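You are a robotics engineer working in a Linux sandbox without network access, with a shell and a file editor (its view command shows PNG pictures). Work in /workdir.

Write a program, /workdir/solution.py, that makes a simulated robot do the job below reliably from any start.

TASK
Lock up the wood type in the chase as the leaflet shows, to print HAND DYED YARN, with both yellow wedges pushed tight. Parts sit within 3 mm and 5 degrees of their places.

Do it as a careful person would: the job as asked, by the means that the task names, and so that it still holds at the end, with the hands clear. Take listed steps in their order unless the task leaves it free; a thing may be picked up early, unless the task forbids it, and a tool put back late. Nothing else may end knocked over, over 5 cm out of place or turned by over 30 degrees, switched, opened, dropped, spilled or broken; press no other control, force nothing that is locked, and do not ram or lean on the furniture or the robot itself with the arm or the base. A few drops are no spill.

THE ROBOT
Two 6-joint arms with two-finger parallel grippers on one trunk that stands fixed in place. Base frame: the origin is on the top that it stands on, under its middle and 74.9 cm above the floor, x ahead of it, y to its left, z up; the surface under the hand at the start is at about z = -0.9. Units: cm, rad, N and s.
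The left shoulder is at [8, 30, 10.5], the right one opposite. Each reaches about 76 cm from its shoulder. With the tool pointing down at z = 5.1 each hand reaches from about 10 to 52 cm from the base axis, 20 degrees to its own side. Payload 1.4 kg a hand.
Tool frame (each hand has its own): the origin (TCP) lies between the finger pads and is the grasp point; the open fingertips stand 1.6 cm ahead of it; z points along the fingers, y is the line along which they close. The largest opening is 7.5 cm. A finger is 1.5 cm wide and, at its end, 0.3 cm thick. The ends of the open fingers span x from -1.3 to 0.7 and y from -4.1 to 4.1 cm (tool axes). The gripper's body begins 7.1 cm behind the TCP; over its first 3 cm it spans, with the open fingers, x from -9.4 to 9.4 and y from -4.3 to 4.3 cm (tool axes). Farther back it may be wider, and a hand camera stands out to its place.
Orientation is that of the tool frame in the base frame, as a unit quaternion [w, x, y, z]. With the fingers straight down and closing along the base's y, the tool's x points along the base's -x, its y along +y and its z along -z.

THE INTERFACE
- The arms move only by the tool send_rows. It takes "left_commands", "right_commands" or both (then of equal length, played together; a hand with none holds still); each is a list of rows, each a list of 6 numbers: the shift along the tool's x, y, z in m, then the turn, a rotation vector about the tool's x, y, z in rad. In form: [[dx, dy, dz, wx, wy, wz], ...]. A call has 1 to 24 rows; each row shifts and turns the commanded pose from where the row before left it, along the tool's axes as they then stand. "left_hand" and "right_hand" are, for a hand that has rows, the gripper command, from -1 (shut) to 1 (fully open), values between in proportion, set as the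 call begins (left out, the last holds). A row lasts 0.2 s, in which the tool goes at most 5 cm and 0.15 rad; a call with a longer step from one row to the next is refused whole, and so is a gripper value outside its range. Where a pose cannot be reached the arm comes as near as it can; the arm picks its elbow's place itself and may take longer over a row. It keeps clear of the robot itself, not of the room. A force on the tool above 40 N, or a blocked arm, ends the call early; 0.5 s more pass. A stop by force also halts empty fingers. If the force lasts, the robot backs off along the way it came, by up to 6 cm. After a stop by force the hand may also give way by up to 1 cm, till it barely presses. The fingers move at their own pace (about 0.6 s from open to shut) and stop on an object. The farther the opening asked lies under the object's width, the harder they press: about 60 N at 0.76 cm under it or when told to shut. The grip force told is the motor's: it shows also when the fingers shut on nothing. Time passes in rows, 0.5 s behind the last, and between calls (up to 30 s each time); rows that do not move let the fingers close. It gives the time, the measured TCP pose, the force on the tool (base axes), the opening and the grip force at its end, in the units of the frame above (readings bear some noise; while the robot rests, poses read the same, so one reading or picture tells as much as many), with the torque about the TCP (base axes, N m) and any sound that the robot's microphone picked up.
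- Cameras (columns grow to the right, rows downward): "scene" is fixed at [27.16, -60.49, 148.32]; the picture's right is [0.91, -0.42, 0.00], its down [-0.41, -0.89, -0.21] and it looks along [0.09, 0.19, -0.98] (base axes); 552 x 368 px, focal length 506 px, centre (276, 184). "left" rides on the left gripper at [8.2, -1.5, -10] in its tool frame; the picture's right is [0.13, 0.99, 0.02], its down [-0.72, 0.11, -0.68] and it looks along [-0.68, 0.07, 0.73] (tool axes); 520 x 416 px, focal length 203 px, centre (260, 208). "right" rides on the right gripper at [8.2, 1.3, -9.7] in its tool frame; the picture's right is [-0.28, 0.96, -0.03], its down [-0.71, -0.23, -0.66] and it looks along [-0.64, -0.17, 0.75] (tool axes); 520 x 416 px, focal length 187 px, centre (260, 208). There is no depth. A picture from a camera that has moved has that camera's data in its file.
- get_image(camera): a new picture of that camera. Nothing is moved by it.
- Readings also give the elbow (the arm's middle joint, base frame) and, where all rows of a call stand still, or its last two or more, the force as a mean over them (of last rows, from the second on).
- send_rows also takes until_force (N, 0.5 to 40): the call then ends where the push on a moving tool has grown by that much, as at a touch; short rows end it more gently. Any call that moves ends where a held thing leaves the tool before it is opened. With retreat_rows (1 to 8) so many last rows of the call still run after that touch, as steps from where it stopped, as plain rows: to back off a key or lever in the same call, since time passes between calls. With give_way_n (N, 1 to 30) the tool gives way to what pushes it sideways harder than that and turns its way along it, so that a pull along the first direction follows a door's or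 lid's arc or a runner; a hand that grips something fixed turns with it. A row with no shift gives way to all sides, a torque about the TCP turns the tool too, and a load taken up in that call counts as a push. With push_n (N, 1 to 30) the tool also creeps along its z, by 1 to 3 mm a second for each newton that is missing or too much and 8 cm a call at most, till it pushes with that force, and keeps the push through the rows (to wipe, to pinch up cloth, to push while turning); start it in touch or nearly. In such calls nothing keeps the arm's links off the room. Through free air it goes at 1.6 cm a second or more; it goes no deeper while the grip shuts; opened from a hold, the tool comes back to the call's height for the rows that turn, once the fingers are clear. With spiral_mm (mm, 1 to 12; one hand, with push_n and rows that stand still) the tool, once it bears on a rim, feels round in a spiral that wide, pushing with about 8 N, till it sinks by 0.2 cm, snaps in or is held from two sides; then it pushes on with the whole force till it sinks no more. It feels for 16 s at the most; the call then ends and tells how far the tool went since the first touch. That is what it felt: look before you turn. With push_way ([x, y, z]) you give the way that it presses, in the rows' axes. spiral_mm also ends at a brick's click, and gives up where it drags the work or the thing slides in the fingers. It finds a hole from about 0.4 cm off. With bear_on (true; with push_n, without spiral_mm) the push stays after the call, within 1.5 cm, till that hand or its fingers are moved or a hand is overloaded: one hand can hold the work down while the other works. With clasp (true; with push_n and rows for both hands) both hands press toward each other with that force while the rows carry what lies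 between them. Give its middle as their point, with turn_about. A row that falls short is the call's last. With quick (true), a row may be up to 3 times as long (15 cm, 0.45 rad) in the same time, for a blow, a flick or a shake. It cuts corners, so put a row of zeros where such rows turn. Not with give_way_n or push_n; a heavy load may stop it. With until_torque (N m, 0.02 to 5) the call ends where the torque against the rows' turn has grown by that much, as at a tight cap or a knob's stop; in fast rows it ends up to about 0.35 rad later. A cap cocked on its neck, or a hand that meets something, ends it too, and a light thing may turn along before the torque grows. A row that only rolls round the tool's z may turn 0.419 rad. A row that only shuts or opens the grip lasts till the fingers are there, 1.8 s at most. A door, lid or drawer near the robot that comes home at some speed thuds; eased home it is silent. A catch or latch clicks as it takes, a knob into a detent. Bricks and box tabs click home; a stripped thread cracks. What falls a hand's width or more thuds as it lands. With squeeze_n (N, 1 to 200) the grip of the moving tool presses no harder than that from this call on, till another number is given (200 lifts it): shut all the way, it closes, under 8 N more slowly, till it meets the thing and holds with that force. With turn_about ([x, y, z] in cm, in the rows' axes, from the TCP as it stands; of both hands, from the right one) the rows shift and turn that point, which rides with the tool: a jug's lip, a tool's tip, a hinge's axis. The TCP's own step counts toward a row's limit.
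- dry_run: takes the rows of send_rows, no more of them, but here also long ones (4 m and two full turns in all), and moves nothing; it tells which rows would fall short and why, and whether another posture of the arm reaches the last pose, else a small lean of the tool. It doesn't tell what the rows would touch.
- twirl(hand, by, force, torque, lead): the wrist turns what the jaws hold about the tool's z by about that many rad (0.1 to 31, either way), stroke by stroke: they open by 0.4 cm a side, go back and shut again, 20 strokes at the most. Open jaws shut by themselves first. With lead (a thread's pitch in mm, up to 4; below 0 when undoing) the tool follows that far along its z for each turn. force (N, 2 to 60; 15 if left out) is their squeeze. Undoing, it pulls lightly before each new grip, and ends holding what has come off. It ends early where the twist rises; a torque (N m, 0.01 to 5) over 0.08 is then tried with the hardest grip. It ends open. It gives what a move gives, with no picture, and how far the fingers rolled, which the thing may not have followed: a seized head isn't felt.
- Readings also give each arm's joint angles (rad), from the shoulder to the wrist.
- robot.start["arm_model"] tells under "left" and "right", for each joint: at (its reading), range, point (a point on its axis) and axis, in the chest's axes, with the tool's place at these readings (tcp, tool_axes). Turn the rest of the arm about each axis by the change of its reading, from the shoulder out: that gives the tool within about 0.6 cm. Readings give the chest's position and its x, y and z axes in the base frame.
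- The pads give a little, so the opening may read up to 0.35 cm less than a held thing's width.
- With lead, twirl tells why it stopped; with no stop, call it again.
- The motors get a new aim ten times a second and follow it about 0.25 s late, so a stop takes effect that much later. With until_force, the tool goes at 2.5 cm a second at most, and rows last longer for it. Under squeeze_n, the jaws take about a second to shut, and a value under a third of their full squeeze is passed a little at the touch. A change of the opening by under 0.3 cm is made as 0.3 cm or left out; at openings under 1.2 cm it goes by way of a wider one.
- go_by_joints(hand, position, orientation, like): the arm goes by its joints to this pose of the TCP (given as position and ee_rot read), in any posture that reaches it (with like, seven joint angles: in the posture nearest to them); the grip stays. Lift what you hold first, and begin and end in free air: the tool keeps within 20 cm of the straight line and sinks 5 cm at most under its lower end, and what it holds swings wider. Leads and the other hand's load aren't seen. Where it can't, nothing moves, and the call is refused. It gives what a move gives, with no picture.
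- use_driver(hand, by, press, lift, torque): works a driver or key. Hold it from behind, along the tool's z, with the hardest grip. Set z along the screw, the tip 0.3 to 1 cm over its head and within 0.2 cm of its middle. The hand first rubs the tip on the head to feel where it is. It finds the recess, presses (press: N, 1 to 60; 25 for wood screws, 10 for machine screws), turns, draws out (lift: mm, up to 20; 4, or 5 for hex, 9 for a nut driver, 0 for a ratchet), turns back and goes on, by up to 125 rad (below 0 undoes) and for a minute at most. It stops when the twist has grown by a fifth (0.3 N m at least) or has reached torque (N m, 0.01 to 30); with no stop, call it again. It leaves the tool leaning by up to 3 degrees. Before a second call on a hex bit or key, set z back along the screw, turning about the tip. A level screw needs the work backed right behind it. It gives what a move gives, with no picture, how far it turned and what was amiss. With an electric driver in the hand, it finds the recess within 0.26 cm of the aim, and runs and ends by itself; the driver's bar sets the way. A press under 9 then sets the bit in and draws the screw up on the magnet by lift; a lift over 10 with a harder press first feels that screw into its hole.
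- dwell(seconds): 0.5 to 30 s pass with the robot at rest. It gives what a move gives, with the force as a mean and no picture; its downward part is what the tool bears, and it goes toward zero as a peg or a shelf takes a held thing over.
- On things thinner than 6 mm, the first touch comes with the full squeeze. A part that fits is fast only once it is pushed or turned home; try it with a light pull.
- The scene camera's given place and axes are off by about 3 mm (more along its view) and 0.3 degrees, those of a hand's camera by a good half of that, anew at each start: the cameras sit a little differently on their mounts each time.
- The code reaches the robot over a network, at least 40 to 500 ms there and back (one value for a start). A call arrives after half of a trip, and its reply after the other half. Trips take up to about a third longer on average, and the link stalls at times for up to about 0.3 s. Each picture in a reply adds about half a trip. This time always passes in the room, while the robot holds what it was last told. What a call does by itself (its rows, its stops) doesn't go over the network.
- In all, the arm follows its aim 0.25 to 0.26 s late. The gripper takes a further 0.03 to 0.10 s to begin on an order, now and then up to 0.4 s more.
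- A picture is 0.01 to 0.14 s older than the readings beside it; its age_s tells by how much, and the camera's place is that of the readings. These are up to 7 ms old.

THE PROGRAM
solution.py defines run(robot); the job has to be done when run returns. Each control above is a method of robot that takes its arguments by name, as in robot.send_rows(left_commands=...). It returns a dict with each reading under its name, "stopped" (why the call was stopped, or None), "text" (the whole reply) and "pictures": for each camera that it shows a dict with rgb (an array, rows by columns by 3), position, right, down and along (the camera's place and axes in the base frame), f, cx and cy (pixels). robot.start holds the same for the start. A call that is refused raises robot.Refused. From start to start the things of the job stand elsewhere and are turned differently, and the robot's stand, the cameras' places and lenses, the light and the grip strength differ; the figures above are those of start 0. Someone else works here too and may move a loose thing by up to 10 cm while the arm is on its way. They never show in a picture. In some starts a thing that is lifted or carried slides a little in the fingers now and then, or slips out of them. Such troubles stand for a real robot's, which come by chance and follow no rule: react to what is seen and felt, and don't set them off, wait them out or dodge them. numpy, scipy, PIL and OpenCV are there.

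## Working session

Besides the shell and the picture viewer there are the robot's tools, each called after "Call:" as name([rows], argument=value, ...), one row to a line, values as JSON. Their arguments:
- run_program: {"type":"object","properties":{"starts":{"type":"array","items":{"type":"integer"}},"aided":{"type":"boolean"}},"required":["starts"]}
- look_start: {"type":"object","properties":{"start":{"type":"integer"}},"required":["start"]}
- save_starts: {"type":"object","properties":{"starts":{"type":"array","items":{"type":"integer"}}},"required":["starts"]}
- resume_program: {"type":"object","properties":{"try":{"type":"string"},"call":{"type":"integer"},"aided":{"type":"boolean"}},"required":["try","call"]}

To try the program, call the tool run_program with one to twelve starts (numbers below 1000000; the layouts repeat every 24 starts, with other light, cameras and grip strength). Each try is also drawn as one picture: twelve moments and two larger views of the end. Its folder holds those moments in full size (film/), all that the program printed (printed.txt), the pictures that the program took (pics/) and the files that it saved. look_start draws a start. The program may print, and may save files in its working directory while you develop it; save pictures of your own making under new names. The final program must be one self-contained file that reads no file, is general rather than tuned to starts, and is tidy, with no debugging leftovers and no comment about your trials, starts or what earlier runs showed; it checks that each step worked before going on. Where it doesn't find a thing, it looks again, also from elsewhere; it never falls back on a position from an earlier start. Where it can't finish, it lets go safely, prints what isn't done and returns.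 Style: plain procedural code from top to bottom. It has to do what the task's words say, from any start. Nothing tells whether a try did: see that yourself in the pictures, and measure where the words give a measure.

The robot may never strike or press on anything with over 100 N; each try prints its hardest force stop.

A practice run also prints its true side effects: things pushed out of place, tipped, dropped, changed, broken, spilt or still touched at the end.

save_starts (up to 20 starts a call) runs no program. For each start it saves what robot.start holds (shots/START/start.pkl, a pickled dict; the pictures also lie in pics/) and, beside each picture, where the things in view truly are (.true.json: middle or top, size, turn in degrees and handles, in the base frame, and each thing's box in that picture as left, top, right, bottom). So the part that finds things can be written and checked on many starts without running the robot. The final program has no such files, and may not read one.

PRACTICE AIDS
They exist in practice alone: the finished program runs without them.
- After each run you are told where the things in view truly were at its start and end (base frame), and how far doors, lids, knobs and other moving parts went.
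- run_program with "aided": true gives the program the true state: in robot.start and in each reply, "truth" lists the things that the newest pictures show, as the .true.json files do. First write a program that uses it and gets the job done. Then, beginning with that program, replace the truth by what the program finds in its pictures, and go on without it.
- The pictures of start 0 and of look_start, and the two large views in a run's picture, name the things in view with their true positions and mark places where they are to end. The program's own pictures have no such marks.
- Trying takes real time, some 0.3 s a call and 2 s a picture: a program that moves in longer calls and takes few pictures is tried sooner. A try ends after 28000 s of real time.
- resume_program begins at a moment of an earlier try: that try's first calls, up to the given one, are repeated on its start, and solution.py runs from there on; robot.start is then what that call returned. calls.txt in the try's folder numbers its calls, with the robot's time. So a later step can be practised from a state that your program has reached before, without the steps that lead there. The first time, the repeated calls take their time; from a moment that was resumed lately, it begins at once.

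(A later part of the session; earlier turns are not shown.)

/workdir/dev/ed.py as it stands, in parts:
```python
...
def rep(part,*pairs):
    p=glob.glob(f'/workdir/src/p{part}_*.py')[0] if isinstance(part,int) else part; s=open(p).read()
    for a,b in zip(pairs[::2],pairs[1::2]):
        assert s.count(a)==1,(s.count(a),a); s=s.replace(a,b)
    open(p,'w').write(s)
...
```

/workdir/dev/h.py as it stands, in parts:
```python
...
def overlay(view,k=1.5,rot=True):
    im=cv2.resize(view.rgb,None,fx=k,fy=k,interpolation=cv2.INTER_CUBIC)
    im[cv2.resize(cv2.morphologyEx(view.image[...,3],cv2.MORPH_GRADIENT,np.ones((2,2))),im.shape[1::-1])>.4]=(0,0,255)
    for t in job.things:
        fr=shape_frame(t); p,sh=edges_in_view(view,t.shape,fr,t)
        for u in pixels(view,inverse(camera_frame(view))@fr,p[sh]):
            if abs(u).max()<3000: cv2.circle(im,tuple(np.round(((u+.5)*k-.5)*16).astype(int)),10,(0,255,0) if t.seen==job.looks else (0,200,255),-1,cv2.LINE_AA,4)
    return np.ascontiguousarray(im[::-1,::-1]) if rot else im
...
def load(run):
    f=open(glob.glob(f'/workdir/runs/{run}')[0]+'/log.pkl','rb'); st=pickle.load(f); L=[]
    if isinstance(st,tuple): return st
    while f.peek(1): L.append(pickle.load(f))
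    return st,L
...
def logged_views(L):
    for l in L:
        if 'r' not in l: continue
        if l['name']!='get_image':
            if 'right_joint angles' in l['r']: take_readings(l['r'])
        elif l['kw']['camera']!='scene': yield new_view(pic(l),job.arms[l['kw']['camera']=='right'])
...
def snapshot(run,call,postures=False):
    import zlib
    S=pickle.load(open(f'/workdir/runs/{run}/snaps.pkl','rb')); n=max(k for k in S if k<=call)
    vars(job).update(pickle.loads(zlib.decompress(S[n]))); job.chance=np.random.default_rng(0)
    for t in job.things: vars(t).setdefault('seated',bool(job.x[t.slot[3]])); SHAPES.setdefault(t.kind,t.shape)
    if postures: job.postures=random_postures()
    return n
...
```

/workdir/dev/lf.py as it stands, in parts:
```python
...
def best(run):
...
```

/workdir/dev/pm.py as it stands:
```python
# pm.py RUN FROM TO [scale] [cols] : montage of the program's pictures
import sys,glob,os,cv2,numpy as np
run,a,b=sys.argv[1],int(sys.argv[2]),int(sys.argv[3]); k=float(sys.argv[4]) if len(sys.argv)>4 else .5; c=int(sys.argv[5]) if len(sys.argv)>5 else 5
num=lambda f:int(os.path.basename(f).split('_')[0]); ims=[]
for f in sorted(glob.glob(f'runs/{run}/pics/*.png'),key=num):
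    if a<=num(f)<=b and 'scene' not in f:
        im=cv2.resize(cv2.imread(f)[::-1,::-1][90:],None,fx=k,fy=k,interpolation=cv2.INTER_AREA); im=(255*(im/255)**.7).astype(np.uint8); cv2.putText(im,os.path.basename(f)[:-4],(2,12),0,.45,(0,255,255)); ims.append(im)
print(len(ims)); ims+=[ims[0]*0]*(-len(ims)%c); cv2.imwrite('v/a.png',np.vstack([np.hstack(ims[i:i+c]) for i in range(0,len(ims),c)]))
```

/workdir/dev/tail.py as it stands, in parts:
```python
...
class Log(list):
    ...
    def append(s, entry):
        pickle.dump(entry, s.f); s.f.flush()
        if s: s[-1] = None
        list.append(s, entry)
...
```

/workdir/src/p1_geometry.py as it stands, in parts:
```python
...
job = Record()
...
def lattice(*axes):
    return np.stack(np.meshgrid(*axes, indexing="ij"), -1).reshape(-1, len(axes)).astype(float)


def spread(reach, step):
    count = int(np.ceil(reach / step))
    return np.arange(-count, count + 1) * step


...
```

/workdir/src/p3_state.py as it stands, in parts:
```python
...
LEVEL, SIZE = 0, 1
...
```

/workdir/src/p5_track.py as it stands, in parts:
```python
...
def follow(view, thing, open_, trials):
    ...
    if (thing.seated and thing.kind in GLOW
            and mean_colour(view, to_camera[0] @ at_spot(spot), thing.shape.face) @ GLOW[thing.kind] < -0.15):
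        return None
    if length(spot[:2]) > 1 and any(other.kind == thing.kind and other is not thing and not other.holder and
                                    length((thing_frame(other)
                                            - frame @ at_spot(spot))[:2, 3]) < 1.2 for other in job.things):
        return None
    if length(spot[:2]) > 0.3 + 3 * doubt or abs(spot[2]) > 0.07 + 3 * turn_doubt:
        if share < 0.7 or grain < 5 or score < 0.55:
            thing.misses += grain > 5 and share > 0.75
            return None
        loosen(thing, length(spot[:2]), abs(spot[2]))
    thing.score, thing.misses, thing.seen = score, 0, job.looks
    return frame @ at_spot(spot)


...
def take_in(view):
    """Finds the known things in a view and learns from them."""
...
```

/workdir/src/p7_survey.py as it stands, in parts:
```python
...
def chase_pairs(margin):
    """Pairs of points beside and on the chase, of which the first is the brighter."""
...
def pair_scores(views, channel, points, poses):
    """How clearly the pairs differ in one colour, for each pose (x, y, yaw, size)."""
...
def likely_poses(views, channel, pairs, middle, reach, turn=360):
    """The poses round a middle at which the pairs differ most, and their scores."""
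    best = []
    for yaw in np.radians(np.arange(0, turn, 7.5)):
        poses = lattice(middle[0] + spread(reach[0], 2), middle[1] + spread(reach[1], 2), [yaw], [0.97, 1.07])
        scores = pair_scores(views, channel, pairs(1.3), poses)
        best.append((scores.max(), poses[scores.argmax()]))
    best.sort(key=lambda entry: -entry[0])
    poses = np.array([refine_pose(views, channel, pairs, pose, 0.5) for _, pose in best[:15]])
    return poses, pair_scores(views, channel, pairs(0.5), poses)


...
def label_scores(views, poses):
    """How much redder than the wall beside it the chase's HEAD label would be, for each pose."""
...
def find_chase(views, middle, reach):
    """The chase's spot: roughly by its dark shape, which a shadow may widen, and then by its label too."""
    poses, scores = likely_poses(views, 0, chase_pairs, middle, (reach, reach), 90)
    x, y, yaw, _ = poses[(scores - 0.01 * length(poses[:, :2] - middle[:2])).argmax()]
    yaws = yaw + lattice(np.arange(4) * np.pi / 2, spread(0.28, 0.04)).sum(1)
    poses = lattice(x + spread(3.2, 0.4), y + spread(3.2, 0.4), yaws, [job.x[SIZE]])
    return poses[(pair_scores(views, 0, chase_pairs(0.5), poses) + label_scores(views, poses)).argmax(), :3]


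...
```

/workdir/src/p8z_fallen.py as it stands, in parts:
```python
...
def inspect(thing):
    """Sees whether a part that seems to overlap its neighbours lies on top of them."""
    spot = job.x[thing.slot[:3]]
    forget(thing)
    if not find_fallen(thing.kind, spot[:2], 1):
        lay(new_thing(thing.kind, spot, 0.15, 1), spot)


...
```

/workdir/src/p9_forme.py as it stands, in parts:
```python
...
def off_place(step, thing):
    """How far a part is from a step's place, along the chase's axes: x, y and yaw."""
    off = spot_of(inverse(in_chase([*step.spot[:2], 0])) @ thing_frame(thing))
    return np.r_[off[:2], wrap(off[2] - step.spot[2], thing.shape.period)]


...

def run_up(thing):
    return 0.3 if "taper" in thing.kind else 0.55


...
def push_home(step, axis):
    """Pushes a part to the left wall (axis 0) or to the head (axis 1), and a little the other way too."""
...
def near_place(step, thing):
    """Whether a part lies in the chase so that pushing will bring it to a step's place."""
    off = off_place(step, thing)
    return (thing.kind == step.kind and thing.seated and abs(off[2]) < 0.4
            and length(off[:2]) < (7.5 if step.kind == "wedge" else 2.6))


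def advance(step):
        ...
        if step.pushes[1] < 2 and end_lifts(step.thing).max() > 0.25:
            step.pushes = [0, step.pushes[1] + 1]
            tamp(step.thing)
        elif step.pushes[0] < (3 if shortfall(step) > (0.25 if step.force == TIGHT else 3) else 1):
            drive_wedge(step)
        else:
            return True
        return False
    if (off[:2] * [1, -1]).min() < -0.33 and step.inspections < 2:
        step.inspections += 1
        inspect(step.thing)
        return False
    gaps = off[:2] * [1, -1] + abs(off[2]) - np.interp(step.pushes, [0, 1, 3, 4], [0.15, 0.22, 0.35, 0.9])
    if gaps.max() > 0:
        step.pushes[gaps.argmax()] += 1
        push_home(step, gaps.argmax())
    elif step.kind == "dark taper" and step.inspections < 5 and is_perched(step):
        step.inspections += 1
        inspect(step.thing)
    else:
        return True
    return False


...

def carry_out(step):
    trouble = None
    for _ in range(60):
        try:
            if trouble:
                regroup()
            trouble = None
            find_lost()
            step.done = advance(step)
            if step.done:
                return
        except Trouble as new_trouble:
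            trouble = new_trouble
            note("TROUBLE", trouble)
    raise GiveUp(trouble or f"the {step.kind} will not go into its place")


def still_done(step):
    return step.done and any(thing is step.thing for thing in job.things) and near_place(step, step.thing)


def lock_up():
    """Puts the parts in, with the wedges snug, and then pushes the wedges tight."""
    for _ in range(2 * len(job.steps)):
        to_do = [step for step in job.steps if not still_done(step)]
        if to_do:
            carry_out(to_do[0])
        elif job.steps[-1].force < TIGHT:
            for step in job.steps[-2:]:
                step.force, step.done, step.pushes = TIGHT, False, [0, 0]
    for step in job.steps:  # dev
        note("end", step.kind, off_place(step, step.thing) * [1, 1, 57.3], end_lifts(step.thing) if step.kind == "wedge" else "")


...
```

```bash
cd /workdir && sed -n 1,175p src/p8z_fallen.py; sed -n 427,434p runs/050_start86/notes.txt | cut -c1-200; grep -h "perch" runs/0[3-5]*/notes.txt | tail -40 | tr '\n' ';'; python dev/pm.py 050_start86 812 824 1 3
```

```text
# ---------------------------------------------------------------- parts that have fallen or do not sit flat

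FACES = np.array([np.eye(4), spin(0, np.pi), *(spin(axis, side * np.pi / 2) for axis in (0, 1) for side in (1, -1))])
COMPASS = spin(2, np.arange(8) * np.pi / 4)[:, :3, 0].astype(np.float32)


def relief(middle, solids):
    """The heights of the table and the solids, a little shrunk, within 25 cm of a middle."""
    points = lattice(*[spread(25, 1 / GRAIN)] * 2, [job.x[LEVEL]])[:, [1, 0, 2]] + [*middle, 0]
    hits = [first_hits(solids, row + [0, 0, 6], row) for row in points.reshape(-1, 50 * GRAIN + 1, 3)]
    heights = cv2.erode(np.float32(job.x[LEVEL] + 6 - 6 * np.array(hits)), np.ones((3, 3)))
    return Record(corner=points[0, :2], heights=heights[..., None])


def skin(shape):
    """Points close together on a block's edges and along the middles of its faces."""
    across, up = np.transpose([(0, 0), (0.5, 0), (1, 0), (1, 0.5), (1, 1), (0.5, 1), (0, 1), (0, 0.5)])
    ends = [np.c_[a + np.outer(across, b - a), up * shape.top] for a, b in shape.outline[[[0, 3], [1, 2]]]]
    return np.linspace(*ends, int(np.ptp(shape.outline[:, 0]) / 0.8) + 2, dtype=np.float32).reshape(-1, 3)


def footing(shape, frames, ground):
    """For a part in each frame: how far it floats above a relief, and how far it would be from balancing on it."""
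    points = apply(np.float32(frames @ scaled(job.x[SIZE])), skin(shape))
    gaps = points[..., 2] - sample(ground.heights, (points[..., :2] - ground.corner) * GRAIN)[..., 0]
    least = gaps.min(1, keepdims=True)
    props = (points - points.mean(1, keepdims=True)) @ COMPASS.T - 5 * (gaps - least)[..., None]
    return least[:, 0], np.maximum(-props.max(1).min(1), 0)


def jostled(shape, frames, stray):
    """The frames shifted and turned at random about the part's middle, by about so many cm."""
    middle, half = shift(0, 0, shape.top / 2), np.ptp(shape.outline, axis=0) / 2
    scales = stray / np.array([1, 1, half.max(), 1, max(half[1], 1.2), max(half[0], 1.2)])
    changes = job.chance.normal(0, scales, (len(frames), 6)) * (job.chance.random((len(frames), 6)) < 0.6)
    return frames @ middle @ nudged(changes) @ inverse(middle)


def tumbled(shape, middle, stray, ground):
    """Random frames in which a part may have come to rest near a middle."""
    count, chance = 3000, job.chance
    faces = chance.choice(FACES[:4 if shape.outline.max() > 4 else 6], count)
    extents = np.ptp(apply(faces, skin(shape)[::3]), axis=1)[:, :2]
    tilts = chance.uniform(-1, 1, (count, 2)) * np.minimum(2.6 / extents, 0.8) * (chance.random((count, 2)) < 0.55)
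    frames = (shift(*chance.normal(middle, stray, (count, 2)).T) @ spin(2, chance.uniform(0, 2 * np.pi, count))
              @ spin(1, tilts[:, 0]) @ spin(0, tilts[:, 1]) @ faces @ shift(0, 0, -shape.top / 2))
    gaps, imbalance = footing(shape, frames, ground)
    return (shift(0, 0, -gaps) @ frames)[imbalance < 0.6]


def flips(shape):
    """The four ways round, in its own frame, in which a block takes up about the same room."""
    centre = shift(*shape.wires[:, 0].mean(0))
    return centre @ np.array([np.eye(4), *(spin(axis, np.pi) for axis in range(3))]) @ inverse(centre)


def dullness(kind, views, frames):
    """For a bright part in each frame: by how much what shows there is too dull for it."""
    core = apply(frames @ scaled(job.x[SIZE]), SHAPES[kind].face[::len(SHAPES[kind].face) // 8] * [1, 1, 0.6])
    values = np.hstack([sample(view.image, pixels(view, inverse(view.frame), core)) for view in views])
    return (np.clip(-0.1 - values[..., :3] @ GLOW.get(kind, [0, 0, 0]), 0, 0.3) * values[..., 3]).mean(1)


def locate(kind, views, middle, stray):
    """The frame, however it is turned, in which a part best shows near a middle, and how clearly it does."""
    shape, solids = SHAPES[kind], all_solids()
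    ground, depths = relief(middle, solids), [depth_map(view, solids) for view in views]

    def merits(frames, strict):
        wires = shape.all_wires if strict else shape.wires
        agree, count = sum(np.array(wire_scores(view, field, wires, frames @ scaled(job.x[SIZE])))
                           for view, field in zip(views, fields))
        gaps, imbalance = footing(shape, frames, ground)
        return ((agree - 0.12 * count) / (0.5 * len(views) * len(shape.wires)) - dullness(kind, views, frames)
                - (1 + strict) * (0.15 * np.maximum(abs(gaps) - 0.15, 0) + 0.05 * imbalance))

    fields = [wire_field(view, 1.6, depth) for view, depth in zip(views, depths)]
    batches = (tumbled(shape, middle, stray, ground) for _ in range(int(40 * stray)))
    frames = np.vstack([batch[np.argsort(-merits(batch, False))[:3]] for batch in batches if len(batch)])
    for round_, step in enumerate(np.geomspace(0.3, 0.04, 14)):
        if round_ == 5:
            fields = [wire_field(view, 0.9, depth) for view, depth in zip(views, depths)]
            frames = (frames[:, None] @ flips(shape)).reshape(-1, 4, 4)
        tries = np.concatenate([frames, jostled(shape, np.tile(frames, (3000 // len(frames), 1, 1)), step)])
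        scores = merits(tries, round_ >= 5).reshape(-1, len(frames))
        frames = tries.reshape(-1, len(frames), 4, 4)[scores.argmax(0), np.arange(len(frames))]
        frames = frames[np.argsort(-scores.max(0))[:int(0.6 * len(frames)) + 2]]
    return frames[0], scores.max()


def inked_way_round(shape, views, frame):
    """The frame of a letter's block, flipped so that its glyph is where the ink shows, or else out of sight."""
    if abs(frame[2, 2]) < 0.7:
        views = views + [look_closely(frame[:2, 3], side=side * frame[:3, 2] * [1, 1, 0]) for side in (1, -1)]
    frames, scores = frame @ flips(shape), np.zeros(4)
    for view in filter(None, views):
        for i, points in enumerate(apply(frames @ scaled(job.x[SIZE]), shape.face)):
            values, eye = sample(view.image, pixels(view, inverse(view.frame), points)), view.frame[:3, 3]
            shown = (values[:, 3] > 0.99) & (first_hits(all_solids(), points, eye) == 1)
            if shown.mean() > 0.5:
                (light, both), (_, ink) = np.cov(values[shown, :3] @ BRIGHTNESS, shape.ink[shown])
                scores[i] += (max(unit(eye - points.mean(0)) @ frames[i, :3, 2], 0) ** 2
                              * (-both / np.sqrt(light * ink + 1e-4) - 0.42))
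    note("ink", scores)
    return frames[scores.argmax()]


def place_thing(kind, frame):
    """Adds a part that lies in a frame. One that is not upright counts as a plain block with its top towards +x."""
    shape, axis = SHAPES[kind], abs(frame[2, :3]).argmax()
    if kind in ("strip", "wedge") and frame[2, 2] < 0:
        frame = frame @ flips(shape)[1]
    if frame[2, 2] < abs(frame[2, axis]):
        sizes = np.r_[np.ptp(shape.outline[:, 0]), (shape.outline[2:, 1] - shape.outline[:2, 1]).mean(), shape.top]
        up, top = np.eye(3)[axis] * np.sign(frame[2, axis]), np.eye(3)[2 if axis < 2 else sizes[:2].argmin()]
        turn = shift(*shape.outline.mean(0) * job.x[SIZE], shape.top / 2 * job.x[SIZE])
        turn[:3, :3] = np.transpose([top, np.cross(up, top), up])
        width, depth, height = sizes @ abs(turn[:3, :3])
        kind, frame = f"{kind} fallen on face {axis}", frame @ turn @ shift(0, 0, -height / 2 * job.x[SIZE])
        SHAPES.setdefault(kind, block_shape(rectangle(width, depth), height, np.pi))
    thing = new_thing(kind, spot_of(frame), 0.15, 1)
    lay(thing, spot_of(frame))
    if abs(apply(inverse(thing_frame(thing)) @ frame, np.c_[thing.shape.outline, np.zeros(4)])[:, 2]).max() > 0.55:
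        yaw, *tilts = Rotation.from_matrix(frame[:3, :3]).as_euler("ZXY")
        job.x[thing.slot], thing.seated = [*frame[:2, 3], yaw, frame[2, 3] - job.x[LEVEL], *tilts], False
    return thing


def find_fallen(kind, middle, stray):
    """Looks from several sides for a part that has fallen near a middle. True if it is found."""
    views = []
    for _ in range(4):
        views += filter(None, [look_closely(middle, views, 16)])
    keep_case(kind, views, middle, stray)  # dev
    frame, score = locate(kind, views, middle, stray) if views else (None, 0)
    note("score", kind, score)
    if score > 0.35:
        place_thing(kind, inked_way_round(SHAPES[kind], views, frame) if kind in LETTERS else frame)
        note("located", job.things[-1].kind, job.x[job.things[-1].slot], job.things[-1].seated, score)
    return score > 0.35


def inspect(thing):
    """Sees whether a part that seems to overlap its neighbours lies on top of them."""
    spot = job.x[thing.slot[:3]]
    forget(thing)
    if not find_fallen(thing.kind, spot[:2], 1):
        lay(new_thing(thing.kind, spot, 0.15, 1), spot)


def is_perched(step):
    """Looks from several sides whether a stick that seems to be in its place has its end on the chase's wall."""
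    shape, size, place, views = SHAPES[step.kind], job.x[SIZE], in_chase(step.spot), []
    for _ in range(3):
        views += filter(None, [look_closely((place @ shift(-6))[:2, 3], views)])
    if not views:
        return False
    half, solids = shape.outline.max() * size, all_solids(step.thing)
    wires = shape.wires[(shape.wires[:, 0, 0] < 0) & (shape.wires[:, 0, 2] > 0)]
    over, across, yaw = lattice(np.arange(-0.25, 3.5, 0.1), spread(0.28, 0.07), spread(0.01, 0.01)).T
    frames = (place @ shift(-over, across) @ spin(2, yaw) @ shift(half)
              @ spin(1, (over > 0.1) * (WALL_TOP - FLOOR) * size / (2 * half - over)) @ shift(-half) @ scaled(size))
    agree, count = sum(np.array(wire_scores(view, wire_field(view, 0.9, depth_map(view, solids)), wires, frames))
                       for view in views)
    note("perch", step.kind, np.array([(agree / (count + 3))[k].max() for k in (over < 0.1, over > 0.1)]))
    return over[(agree / (count + 3)).argmax()] > 0.1


def lose(thing, stray):
    """Forgets a part, so that it is looked for again. It may have tumbled by about so many cm."""
    job.lost.append((upright_kind(thing), job.x[thing.slot[:2]], stray))
    forget(thing)

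815 pushed 1 0.54
817 off dark taper [ 0.22  0.16 -0.16] 
824 perch dark taper [0.5  0.37]
824 off red taper loose
824 drag plan left 5.09 [ 0.32  1.06 -0.29  2.    0.52  1.1   1.16]
824 drag plan right 1.32 [ 3.5   0.97  0.14  6.   -0.25  1.01  1.36]
824 drag red taper [69.47 -0.53  2.25] 6.23 1.32 [-4.39  4.09  0.  ]
830 descend [ 0.01  0.06 -0.24]
183 INJECT perch strip 0.74;586 INJECT perch dark taper 0.45;652 perch dark taper [0.52 0.32];661 INJECT perch red taper 0.69;174 INJECT perch strip 0.83;602 INJECT perch dark taper 0.84;664 perch dark taper [0.46 0.33];714 INJECT perch red taper 0.72;184 INJECT perch strip 0.56;625 INJECT perch dark taper 0.62;723 perch dark taper [0.43 0.28];750 INJECT perch red taper 0.56;221 INJECT perch strip 0.71;685 INJECT perch dark taper 0.69;767 perch dark taper [0.52 0.31];804 INJECT perch red taper 0.80;7 INJECT perch dark taper 0.46;40 perch dark taper [0.21 0.56];77 perch dark taper [0.21 0.55];208 perch dark taper [0.51 0.32];7 INJECT perch dark taper 0.48;37 perch dark taper [0.2  0.53];101 perch dark taper [0.5  0.33];8 INJECT perch dark taper 0.72;37 perch dark taper [0.24 0.46];8 INJECT perch dark taper 0.64;44 perch dark taper [0.24 0.48];109 perch dark taper [0.45 0.33];599 perch dark taper [0.53 0.36];553 perch dark taper [0.52 0.3 ];919 perch dark taper [0.44 0.27];725 perch dark taper [0.47 0.34];662 perch dark taper [0.49 0.31];657 perch dark taper [0.47 0.22];824 perch dark taper [0.5  0.37];2
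```

View /workdir/v/a.png

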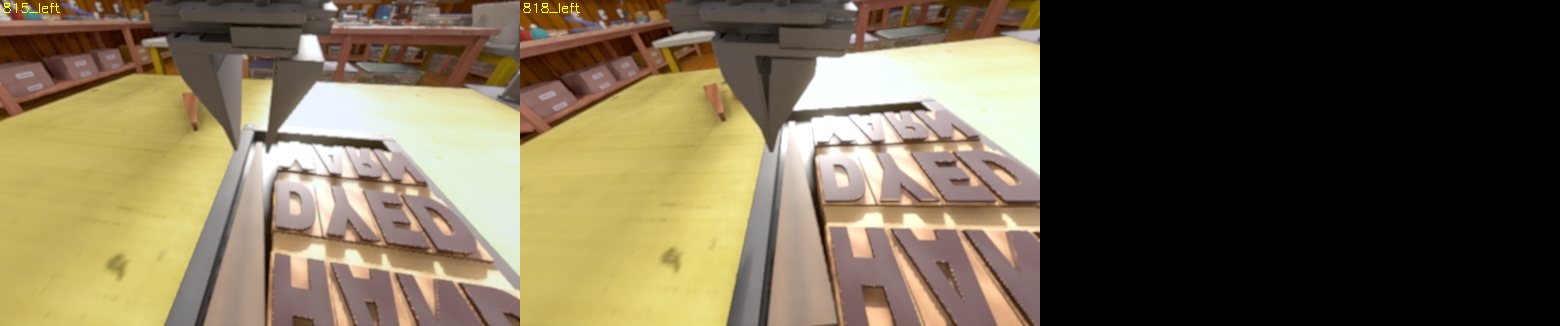

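```bash
cd /workdir && grep -n "def logged_views" -A12 dev/h.py; cat > /tmp/w.py <<'E'
exec(open('/workdir/dev/h.py').read())
np.set_printoptions(legacy='1.25')
run='050_start86'; st,L=load(run); n=snapshot(run,817); ims=[]
for i,l in enumerate(L[n:n+10],n):
    if 'r' in l:
        for t in l['r'].get('truth',[]):
            if 'dark' in t['name']: print(i,t['centre'],t['yaw'])
t=job.steps[14].thing
for v in logged_views(L[n:n+8]):
    a=overlay(v,1.5); take_in(v); print(off_place(job.steps[14],t),t.score,t.seen,job.looks); ims.append(np.vstack([a,overlay(v,1.5)]))
cv2.imwrite('v/a.png',np.hstack(ims)[...,::-1])
E
python /tmp/w.py
```

```text
63:def logged_views(L):
64-    for l in L:
65-        if 'r' not in l: continue
66-        if l['name']!='get_image':
67-            if 'right_joint angles' in l['r']: take_readings(l['r'])
68-        elif l['kw']['camera']!='scene': yield new_view(pic(l),job.arms[l['kw']['camera']=='right'])
69-def nearest(T,kind,spot):
70-    k,sp=min(T,key=lambda t:length((t[1]-spot)[:2])); d=spot-sp; d[2]=np.degrees(wrap(d[2],SHAPES[k].period)); return k,d
71-def colour_map(views,mid,R=52,res=4,marks=True):
72-    P=lattice(spread(R,1/res)[::-1],spread(R,1/res),[0])[:,[1,0,2]]+[*mid,job.x[LEVEL]+2]; n=int(np.sqrt(len(P))); S=np.zeros((len(P),3)); W=np.zeros(len(P))+1e-6; G=np.zeros(len(P))
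73-    for v in views:
74-        uv=pixels(v,inverse(v.frame),P); r=v.frame[:3,3]-P; g=v.f*r[:,2]/(r**2).sum(1)*(sample(v.image,uv)[:,3]>.99); w=g**4; S+=sample(v.rgb,uv)*w[:,None]; W+=w; G=np.maximum(G,g)
75-    im=(S/W[:,None]*np.where(G>4,1,.6)[:,None]).reshape(n,n,3).astype(np.uint8).copy()
817 [50.4, 12.6, 1.3] 103.0
818 [50.4, 12.6, 1.3] 103.0
819 [50.4, 12.6, 1.3] 103.0
820 [50.4, 12.6, 1.3] 103.0
821 [50.4, 12.6, 1.3] 103.0
822 [50.4, 12.6, 1.3] 103.0
823 [50.4, 12.6, 1.3] 103.0
824 [50.4, 12.6, 1.3] 103.0
825 [50.4, 12.6, 1.3] 103.0
826 [50.4, 12.6, 1.3] 103.0
[ 0.22  0.15 -0.  ] 0.6563910117454164 267 268
[1.46 0.   0.14] 0.5814609350523084 269 269
[ 1.42 -0.01  0.14] 0.5620392548170944 270 270
```

View /workdir/v/a.png

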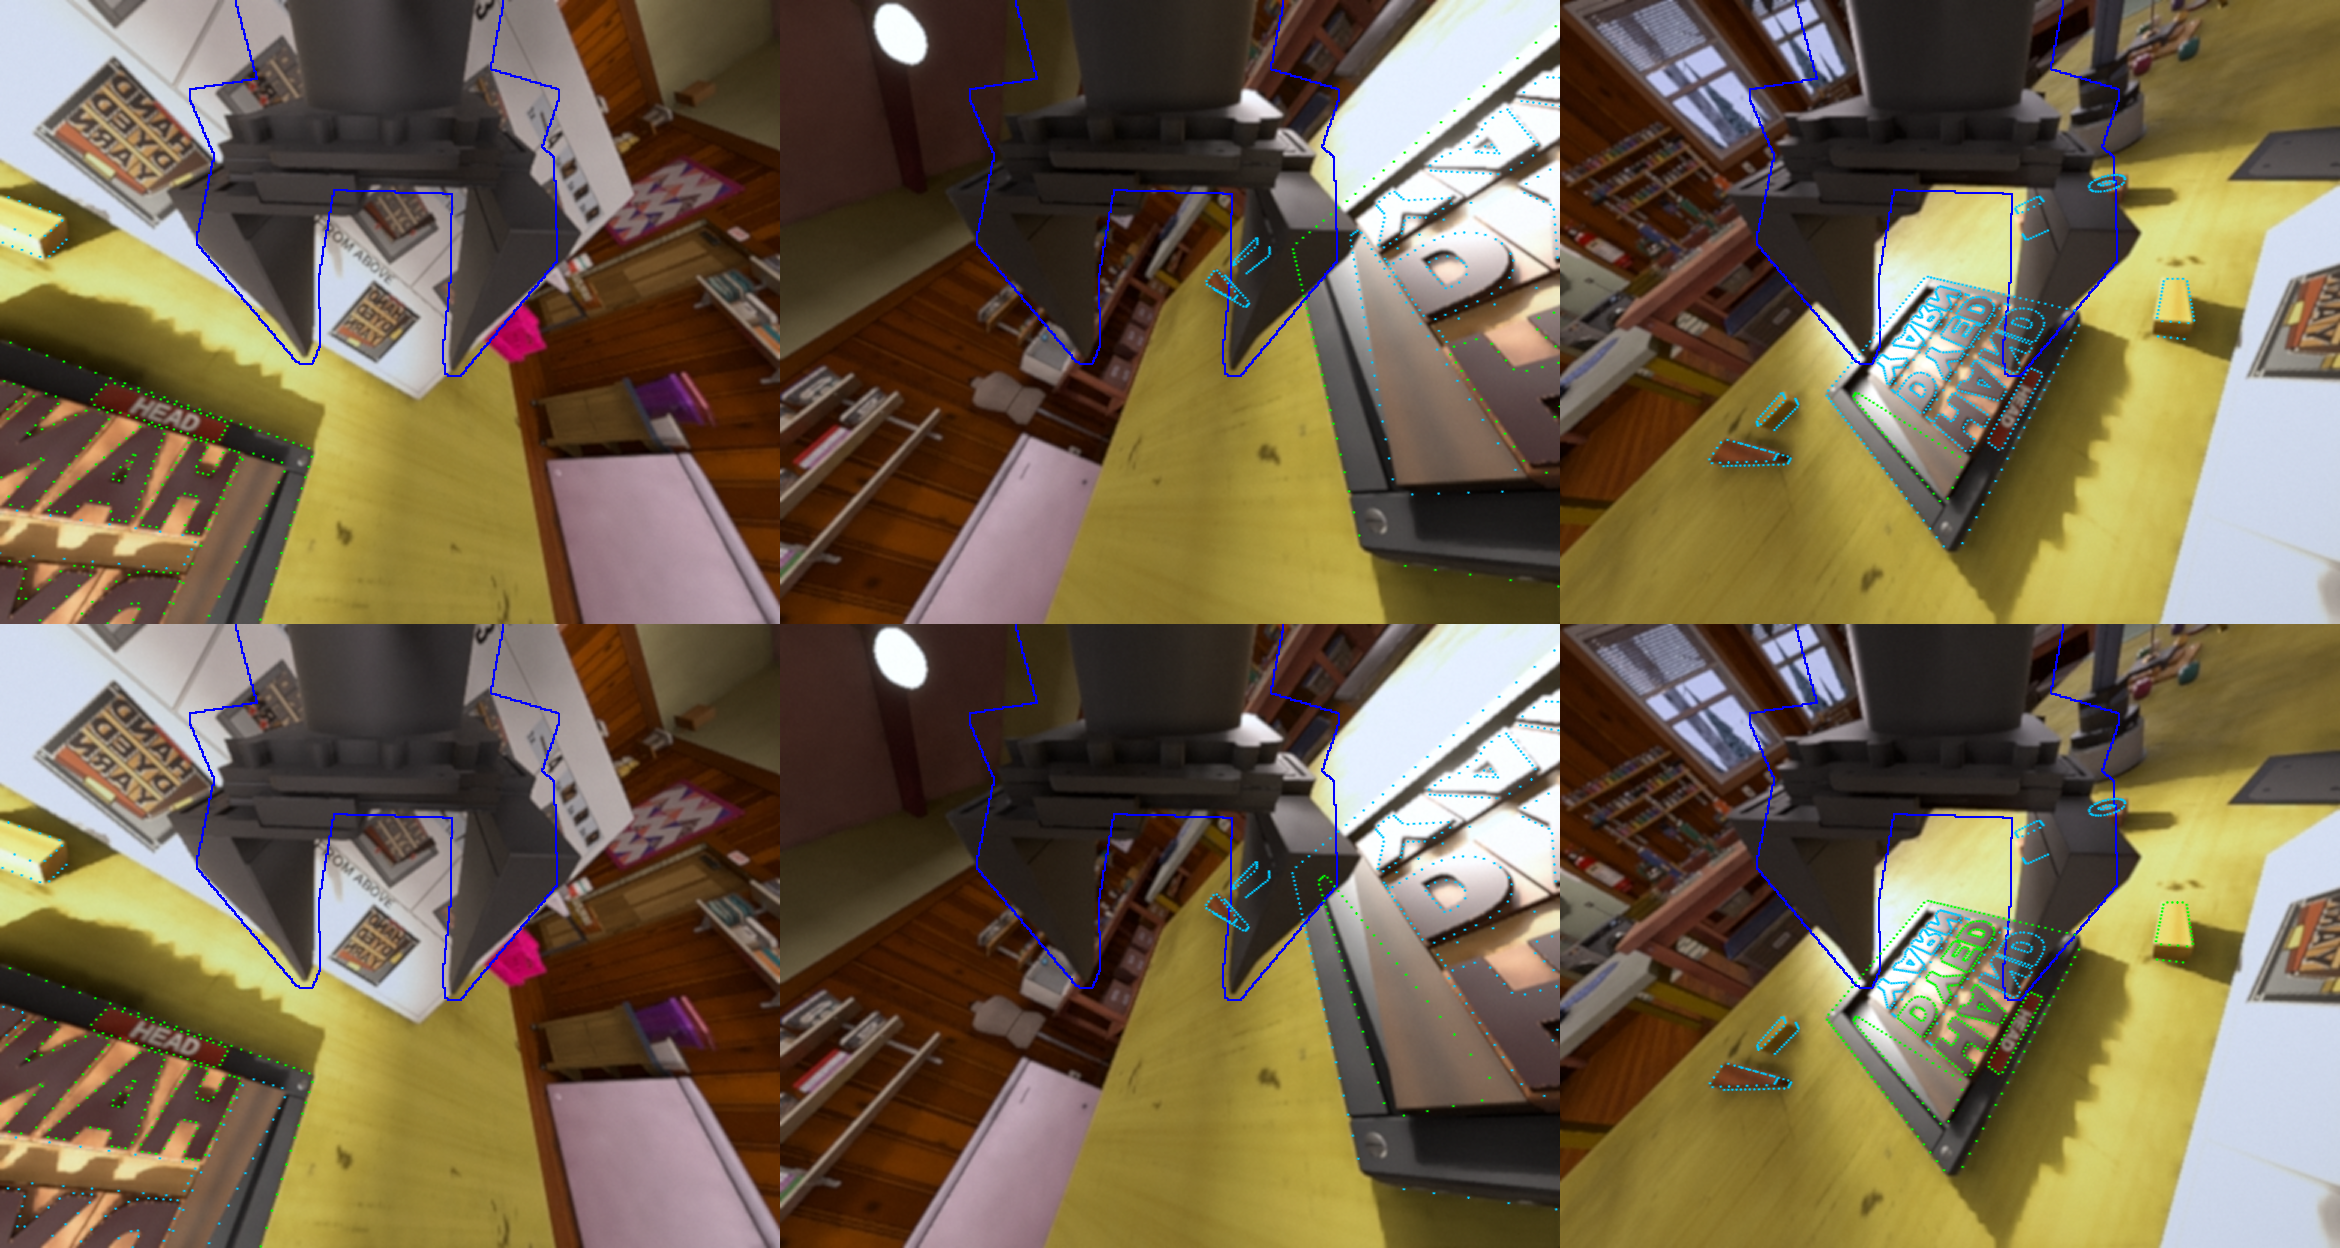

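```bash
cd /workdir && cat > dev/l20.py <<'E'
exec(open('/workdir/dev/h.py').read())
import zlib
np.set_printoptions(legacy='1.25'); N=0
for f in sorted(glob.glob('runs/0[2-9]*/snaps.pkl')):
    run=f.split('/')[1]
    if int(run[:3])<24 or 'INJECT' in open(f'runs/{run}/notes.txt').read(): continue
    S=pickle.load(open(f,'rb')); worst={}; most=0
    for n in sorted(S):
        vars(job).update(pickle.loads(zlib.decompress(S[n]))); most=max(most,sum(s.done for s in job.steps))
        for i,step in enumerate(job.steps[:16]):
            if step.done and any(t is step.thing for t in job.things):
                off=off_place(step,step.thing); g=(off[:2]*[1,-1]+abs(off[2])-np.interp(step.pushes,[0,1,3,4],[.15,.22,.35,.9])).max()
                if g>0.4: worst.setdefault((i,step.kind),[]).append((n,sum(s.done for s in job.steps),off))
    N+=most>15
    for k,v in worst.items(): print(run,k,len(v),v[0],v[-1],'last',max(S))
print(N)
E
python dev/l20.py
```

```text
050_start1200 (0, 'D') 1 (195, 4, array([ 0.07, -1.51, -0.02])) (195, 4, array([ 0.07, -1.51, -0.02])) last 195
050_start1200 (1, 'N') 1 (195, 4, array([ 0.17, -1.53,  0.  ])) (195, 4, array([ 0.17, -1.53,  0.  ])) last 195
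050_start1200 (2, 'A') 1 (195, 4, array([ 0.18, -1.54,  0.01])) (195, 4, array([ 0.18, -1.54,  0.01])) last 195
050_start1200 (3, 'H') 1 (195, 4, array([ 0.22, -1.49,  0.02])) (195, 4, array([ 0.22, -1.49,  0.02])) last 195
050_start86 (14, 'dark taper') 67 (824, 15, array([ 1.42, -0.01,  0.14])) (1524, 16, array([1.37, 0.14, 0.17])) last 1524
14
```

```bash
cd /workdir && python - <<'E'
exec(open('dev/ed.py').read())
rep('src/p7_survey.py',
'''    yaws = yaw + lattice(np.arange(4) * np.pi / 2, spread(0.28, 0.04)).sum(1)
    poses = lattice(x + spread(3.2, 0.4), y + spread(3.2, 0.4), yaws, [job.x[SIZE]])
    return poses[(pair_scores(views, 0, chase_pairs(0.5), poses) + label_scores(views, poses)).argmax(), :3]
''','''    best = []
    for turn in lattice(np.arange(4) * np.pi / 2, spread(0.28, 0.04)).sum(1):
        poses = lattice(x + spread(3.2, 0.4), y + spread(3.2, 0.4), [yaw + turn], [job.x[SIZE]])
        scores = pair_scores(views, 0, chase_pairs(0.5), poses) + label_scores(views, poses)
        best.append((scores.max(), *poses[scores.argmax(), :3]))
    return np.array(max(best)[1:])
''')
rep('src/p5_track.py','''        if share < 0.7 or grain < 5 or score < 0.55:''','''        if share < 0.7 or grain < 5 or score < 0.55 or thing.seated and thing.kind == "dark taper":''')
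rep('src/p9_forme.py',
'''def run_up(thing):''','''def excess(step):
    """How much more than is accepted a step's part is short of the left wall and the head. Each push that has not
    helped makes more acceptable."""
    off = off_place(step, step.thing)
    return off[:2] * [1, -1] + abs(off[2]) - np.interp(step.pushes, [0, 1, 3, 4, 8], [0.15, 0.22, 0.35, 0.9, 1.7])


def run_up(thing):''',
'''    if (off[:2] * [1, -1]).min() < -0.33 and step.inspections < 2:
        step.inspections += 1
        inspect(step.thing)
        return False
    gaps = off[:2] * [1, -1] + abs(off[2]) - np.interp(step.pushes, [0, 1, 3, 4], [0.15, 0.22, 0.35, 0.9])
    if gaps.max() > 0:
        step.pushes[gaps.argmax()] += 1
        push_home(step, gaps.argmax())
''','''    if (step.done or (off[:2] * [1, -1]).min() < -0.33) and step.inspections < 2:
        step.inspections += 1
        inspect(step.thing)
    elif excess(step).max() > 0:
        axis = excess(step).argmax()
        step.pushes[axis] += 1
        push_home(step, axis)
''',
'''def carry_out(step):
    trouble = None
''','''def still_done(step):
    return (step.done and any(thing is step.thing for thing in job.things) and near_place(step, step.thing)
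            and (step.kind == "wedge" or job.steps[-2].done or excess(step).max() < 0.7))


def next_step():
    return next((step for step in job.steps if not still_done(step)), None)


def carry_out(step):
    """Works at a step until it is done, or, with its part still on the table, an earlier step has come undone."""
    trouble = None
''',
'''            if step.done:
                return
        except''','''            begun = step.thing and (step.thing.holder or step.thing.seated)
            if step.done or not begun and next_step() is not step:
                return
        except''',
'''def still_done(step):
    return step.done and any(thing is step.thing for thing in job.things) and near_place(step, step.thing)


def lock_up''','''def lock_up''',
'''        to_do = [step for step in job.steps if not still_done(step)]
        if to_do:
            carry_out(to_do[0])
''','''        if next_step():
            carry_out(next_step())
''')
rep('src/p8z_fallen.py','''    """Sees whether a part that seems to overlap its neighbours lies on top of them."""''','''    """Finds a part anew that seems to have shifted, or to overlap its neighbours, on which it may lie."""''')
E
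python dev/build.py dev; python dev/l12.py 050_start1200; for s in 84 85 1214 1454 1209 1210; do echo "== $s"; grep -E "TROUBLE|stock|located|chase moved|nudge|shove" runs/050_start$s/notes.txt | cut -c1-90 | awk '{$1=$1};1' | tr '\n' ';' | cut -c1-1500; echo; done
```

```text
2760 lines
050_start1200 leaf [ 0.4   0.6  -0.01 -0.01] chase [ 0.5 -0.5 -0.1] [-0.19 -0.4  -0.  ] [20:  d0]
== 84
53 stock 20 ['red taper', 'Y'] [('red taper', array([76., 57.]), 0.67, 0.3, 0.14), ('N', a;94 stock 36 [] [('A', array([31., 37.]), 0.52, 4.5, 0.14), ('H', array([49., 4.]), 0.5, 4;117 stock 46 [] [('D', array([25., 26.]), 0.54, 8.0, 0.06)];121 stock 48 [] [('Y', array([25., 4.]), 0.54, 5.6, 0.15)];126 stock 50 [] [];

== 85
51 stock 20 [] [('D', array([ 8., -16.]), 0.53, 1.7, 0.15), ('Y', array([26., -9.]), 0.53;60 stock 24 [] [];95 TROUBLE the N is not where it was;102 TROUBLE the N is gone;238 TROUBLE something is in the way down;439 TROUBLE stopped in row 14 (right hand): the arm was blocked (arm near the robot's body;

== 1214
49 stock 20 ['A', 'wedge'] [('N', array([30., 3.]), 0.54, 5.0, 0.1), ('A', array([14., 2;90 stock 36 [] [('D', array([ 39., -12.]), 0.66, 3.3, 0.03), ('H', array([28., 10.]), 0.55;99 stock 40 [] [];348 TROUBLE stopped in row 16 (left hand): the held thing left the tool; the commanded pos;366 located D fallen on face 0 [43.75 16.94 -0.58 2.91 -0.02 0.02] False 0.55;395 located D fallen on face 2 [30.63 6.2 2.53 0. 0. 0. ] False 0.59;429 located D fallen on face 0 [30.22 7.42 -1.42 0. 0. 0. ] False 0.58;457 located D fallen on face 2 [28.39 12.9 2.96 0. 0. 0. ] False 0.58;469 TROUBLE something is in the way down;505 located D fallen on face 0 [25.39 -1.45 -0.09 0. 0. 0. ] False 0.57;508 TROUBLE the D fallen on face 0 is not where it was;535 located D [33.1 -2.68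 0.01 0. 0. 0. ] False 0.81;572 TROUBLE the strip cannot be reached;699 TROUBLE the A cannot be reached;699 TROUBLE the A cannot be reached;946 TROUBLE the fingers have missed the red taper;960 TROUBLE the red taper cannot be reached;981 TROUBLE stopped in row 14 (left hand): the held thing left the tool; the commanded pos;

== 1454
51 stock 20 [] [('A', array([76., 25.]), 0.61, 0.9, 0.12), ('strip', array([59., 8.]), 0.;65 stock 24 ['strip'] [];77 stock 30 [] [];79 TROUBLE the D is not where it was;86 TROUBLE the D is gone;374 TROUBLE the strip cannot be reached;511 TROUBLE the A cannot be reached;511 TROUBLE the A cannot be reached;

== 1209
53 stock 20 [] [];376 TROUBLE stopped in row 7 (left hand): the held thing left the tool; the commanded pose;385 located N [35.3 18.72 -1.41 0.43 -0.07 0.07] False 0.64;393 TROUBLE stopped in row 8 (left hand): the held thing left the tool; the commanded pose;403 located N [35.92 16.05 2.23 0.36 0.02 -0.1 ] False 0.58;

== 1210
54 stock 20 [] [('red taper', array([ 62., -57.]), 0.7, 0.5, 0.09)];60 stock 22 [] [];
```

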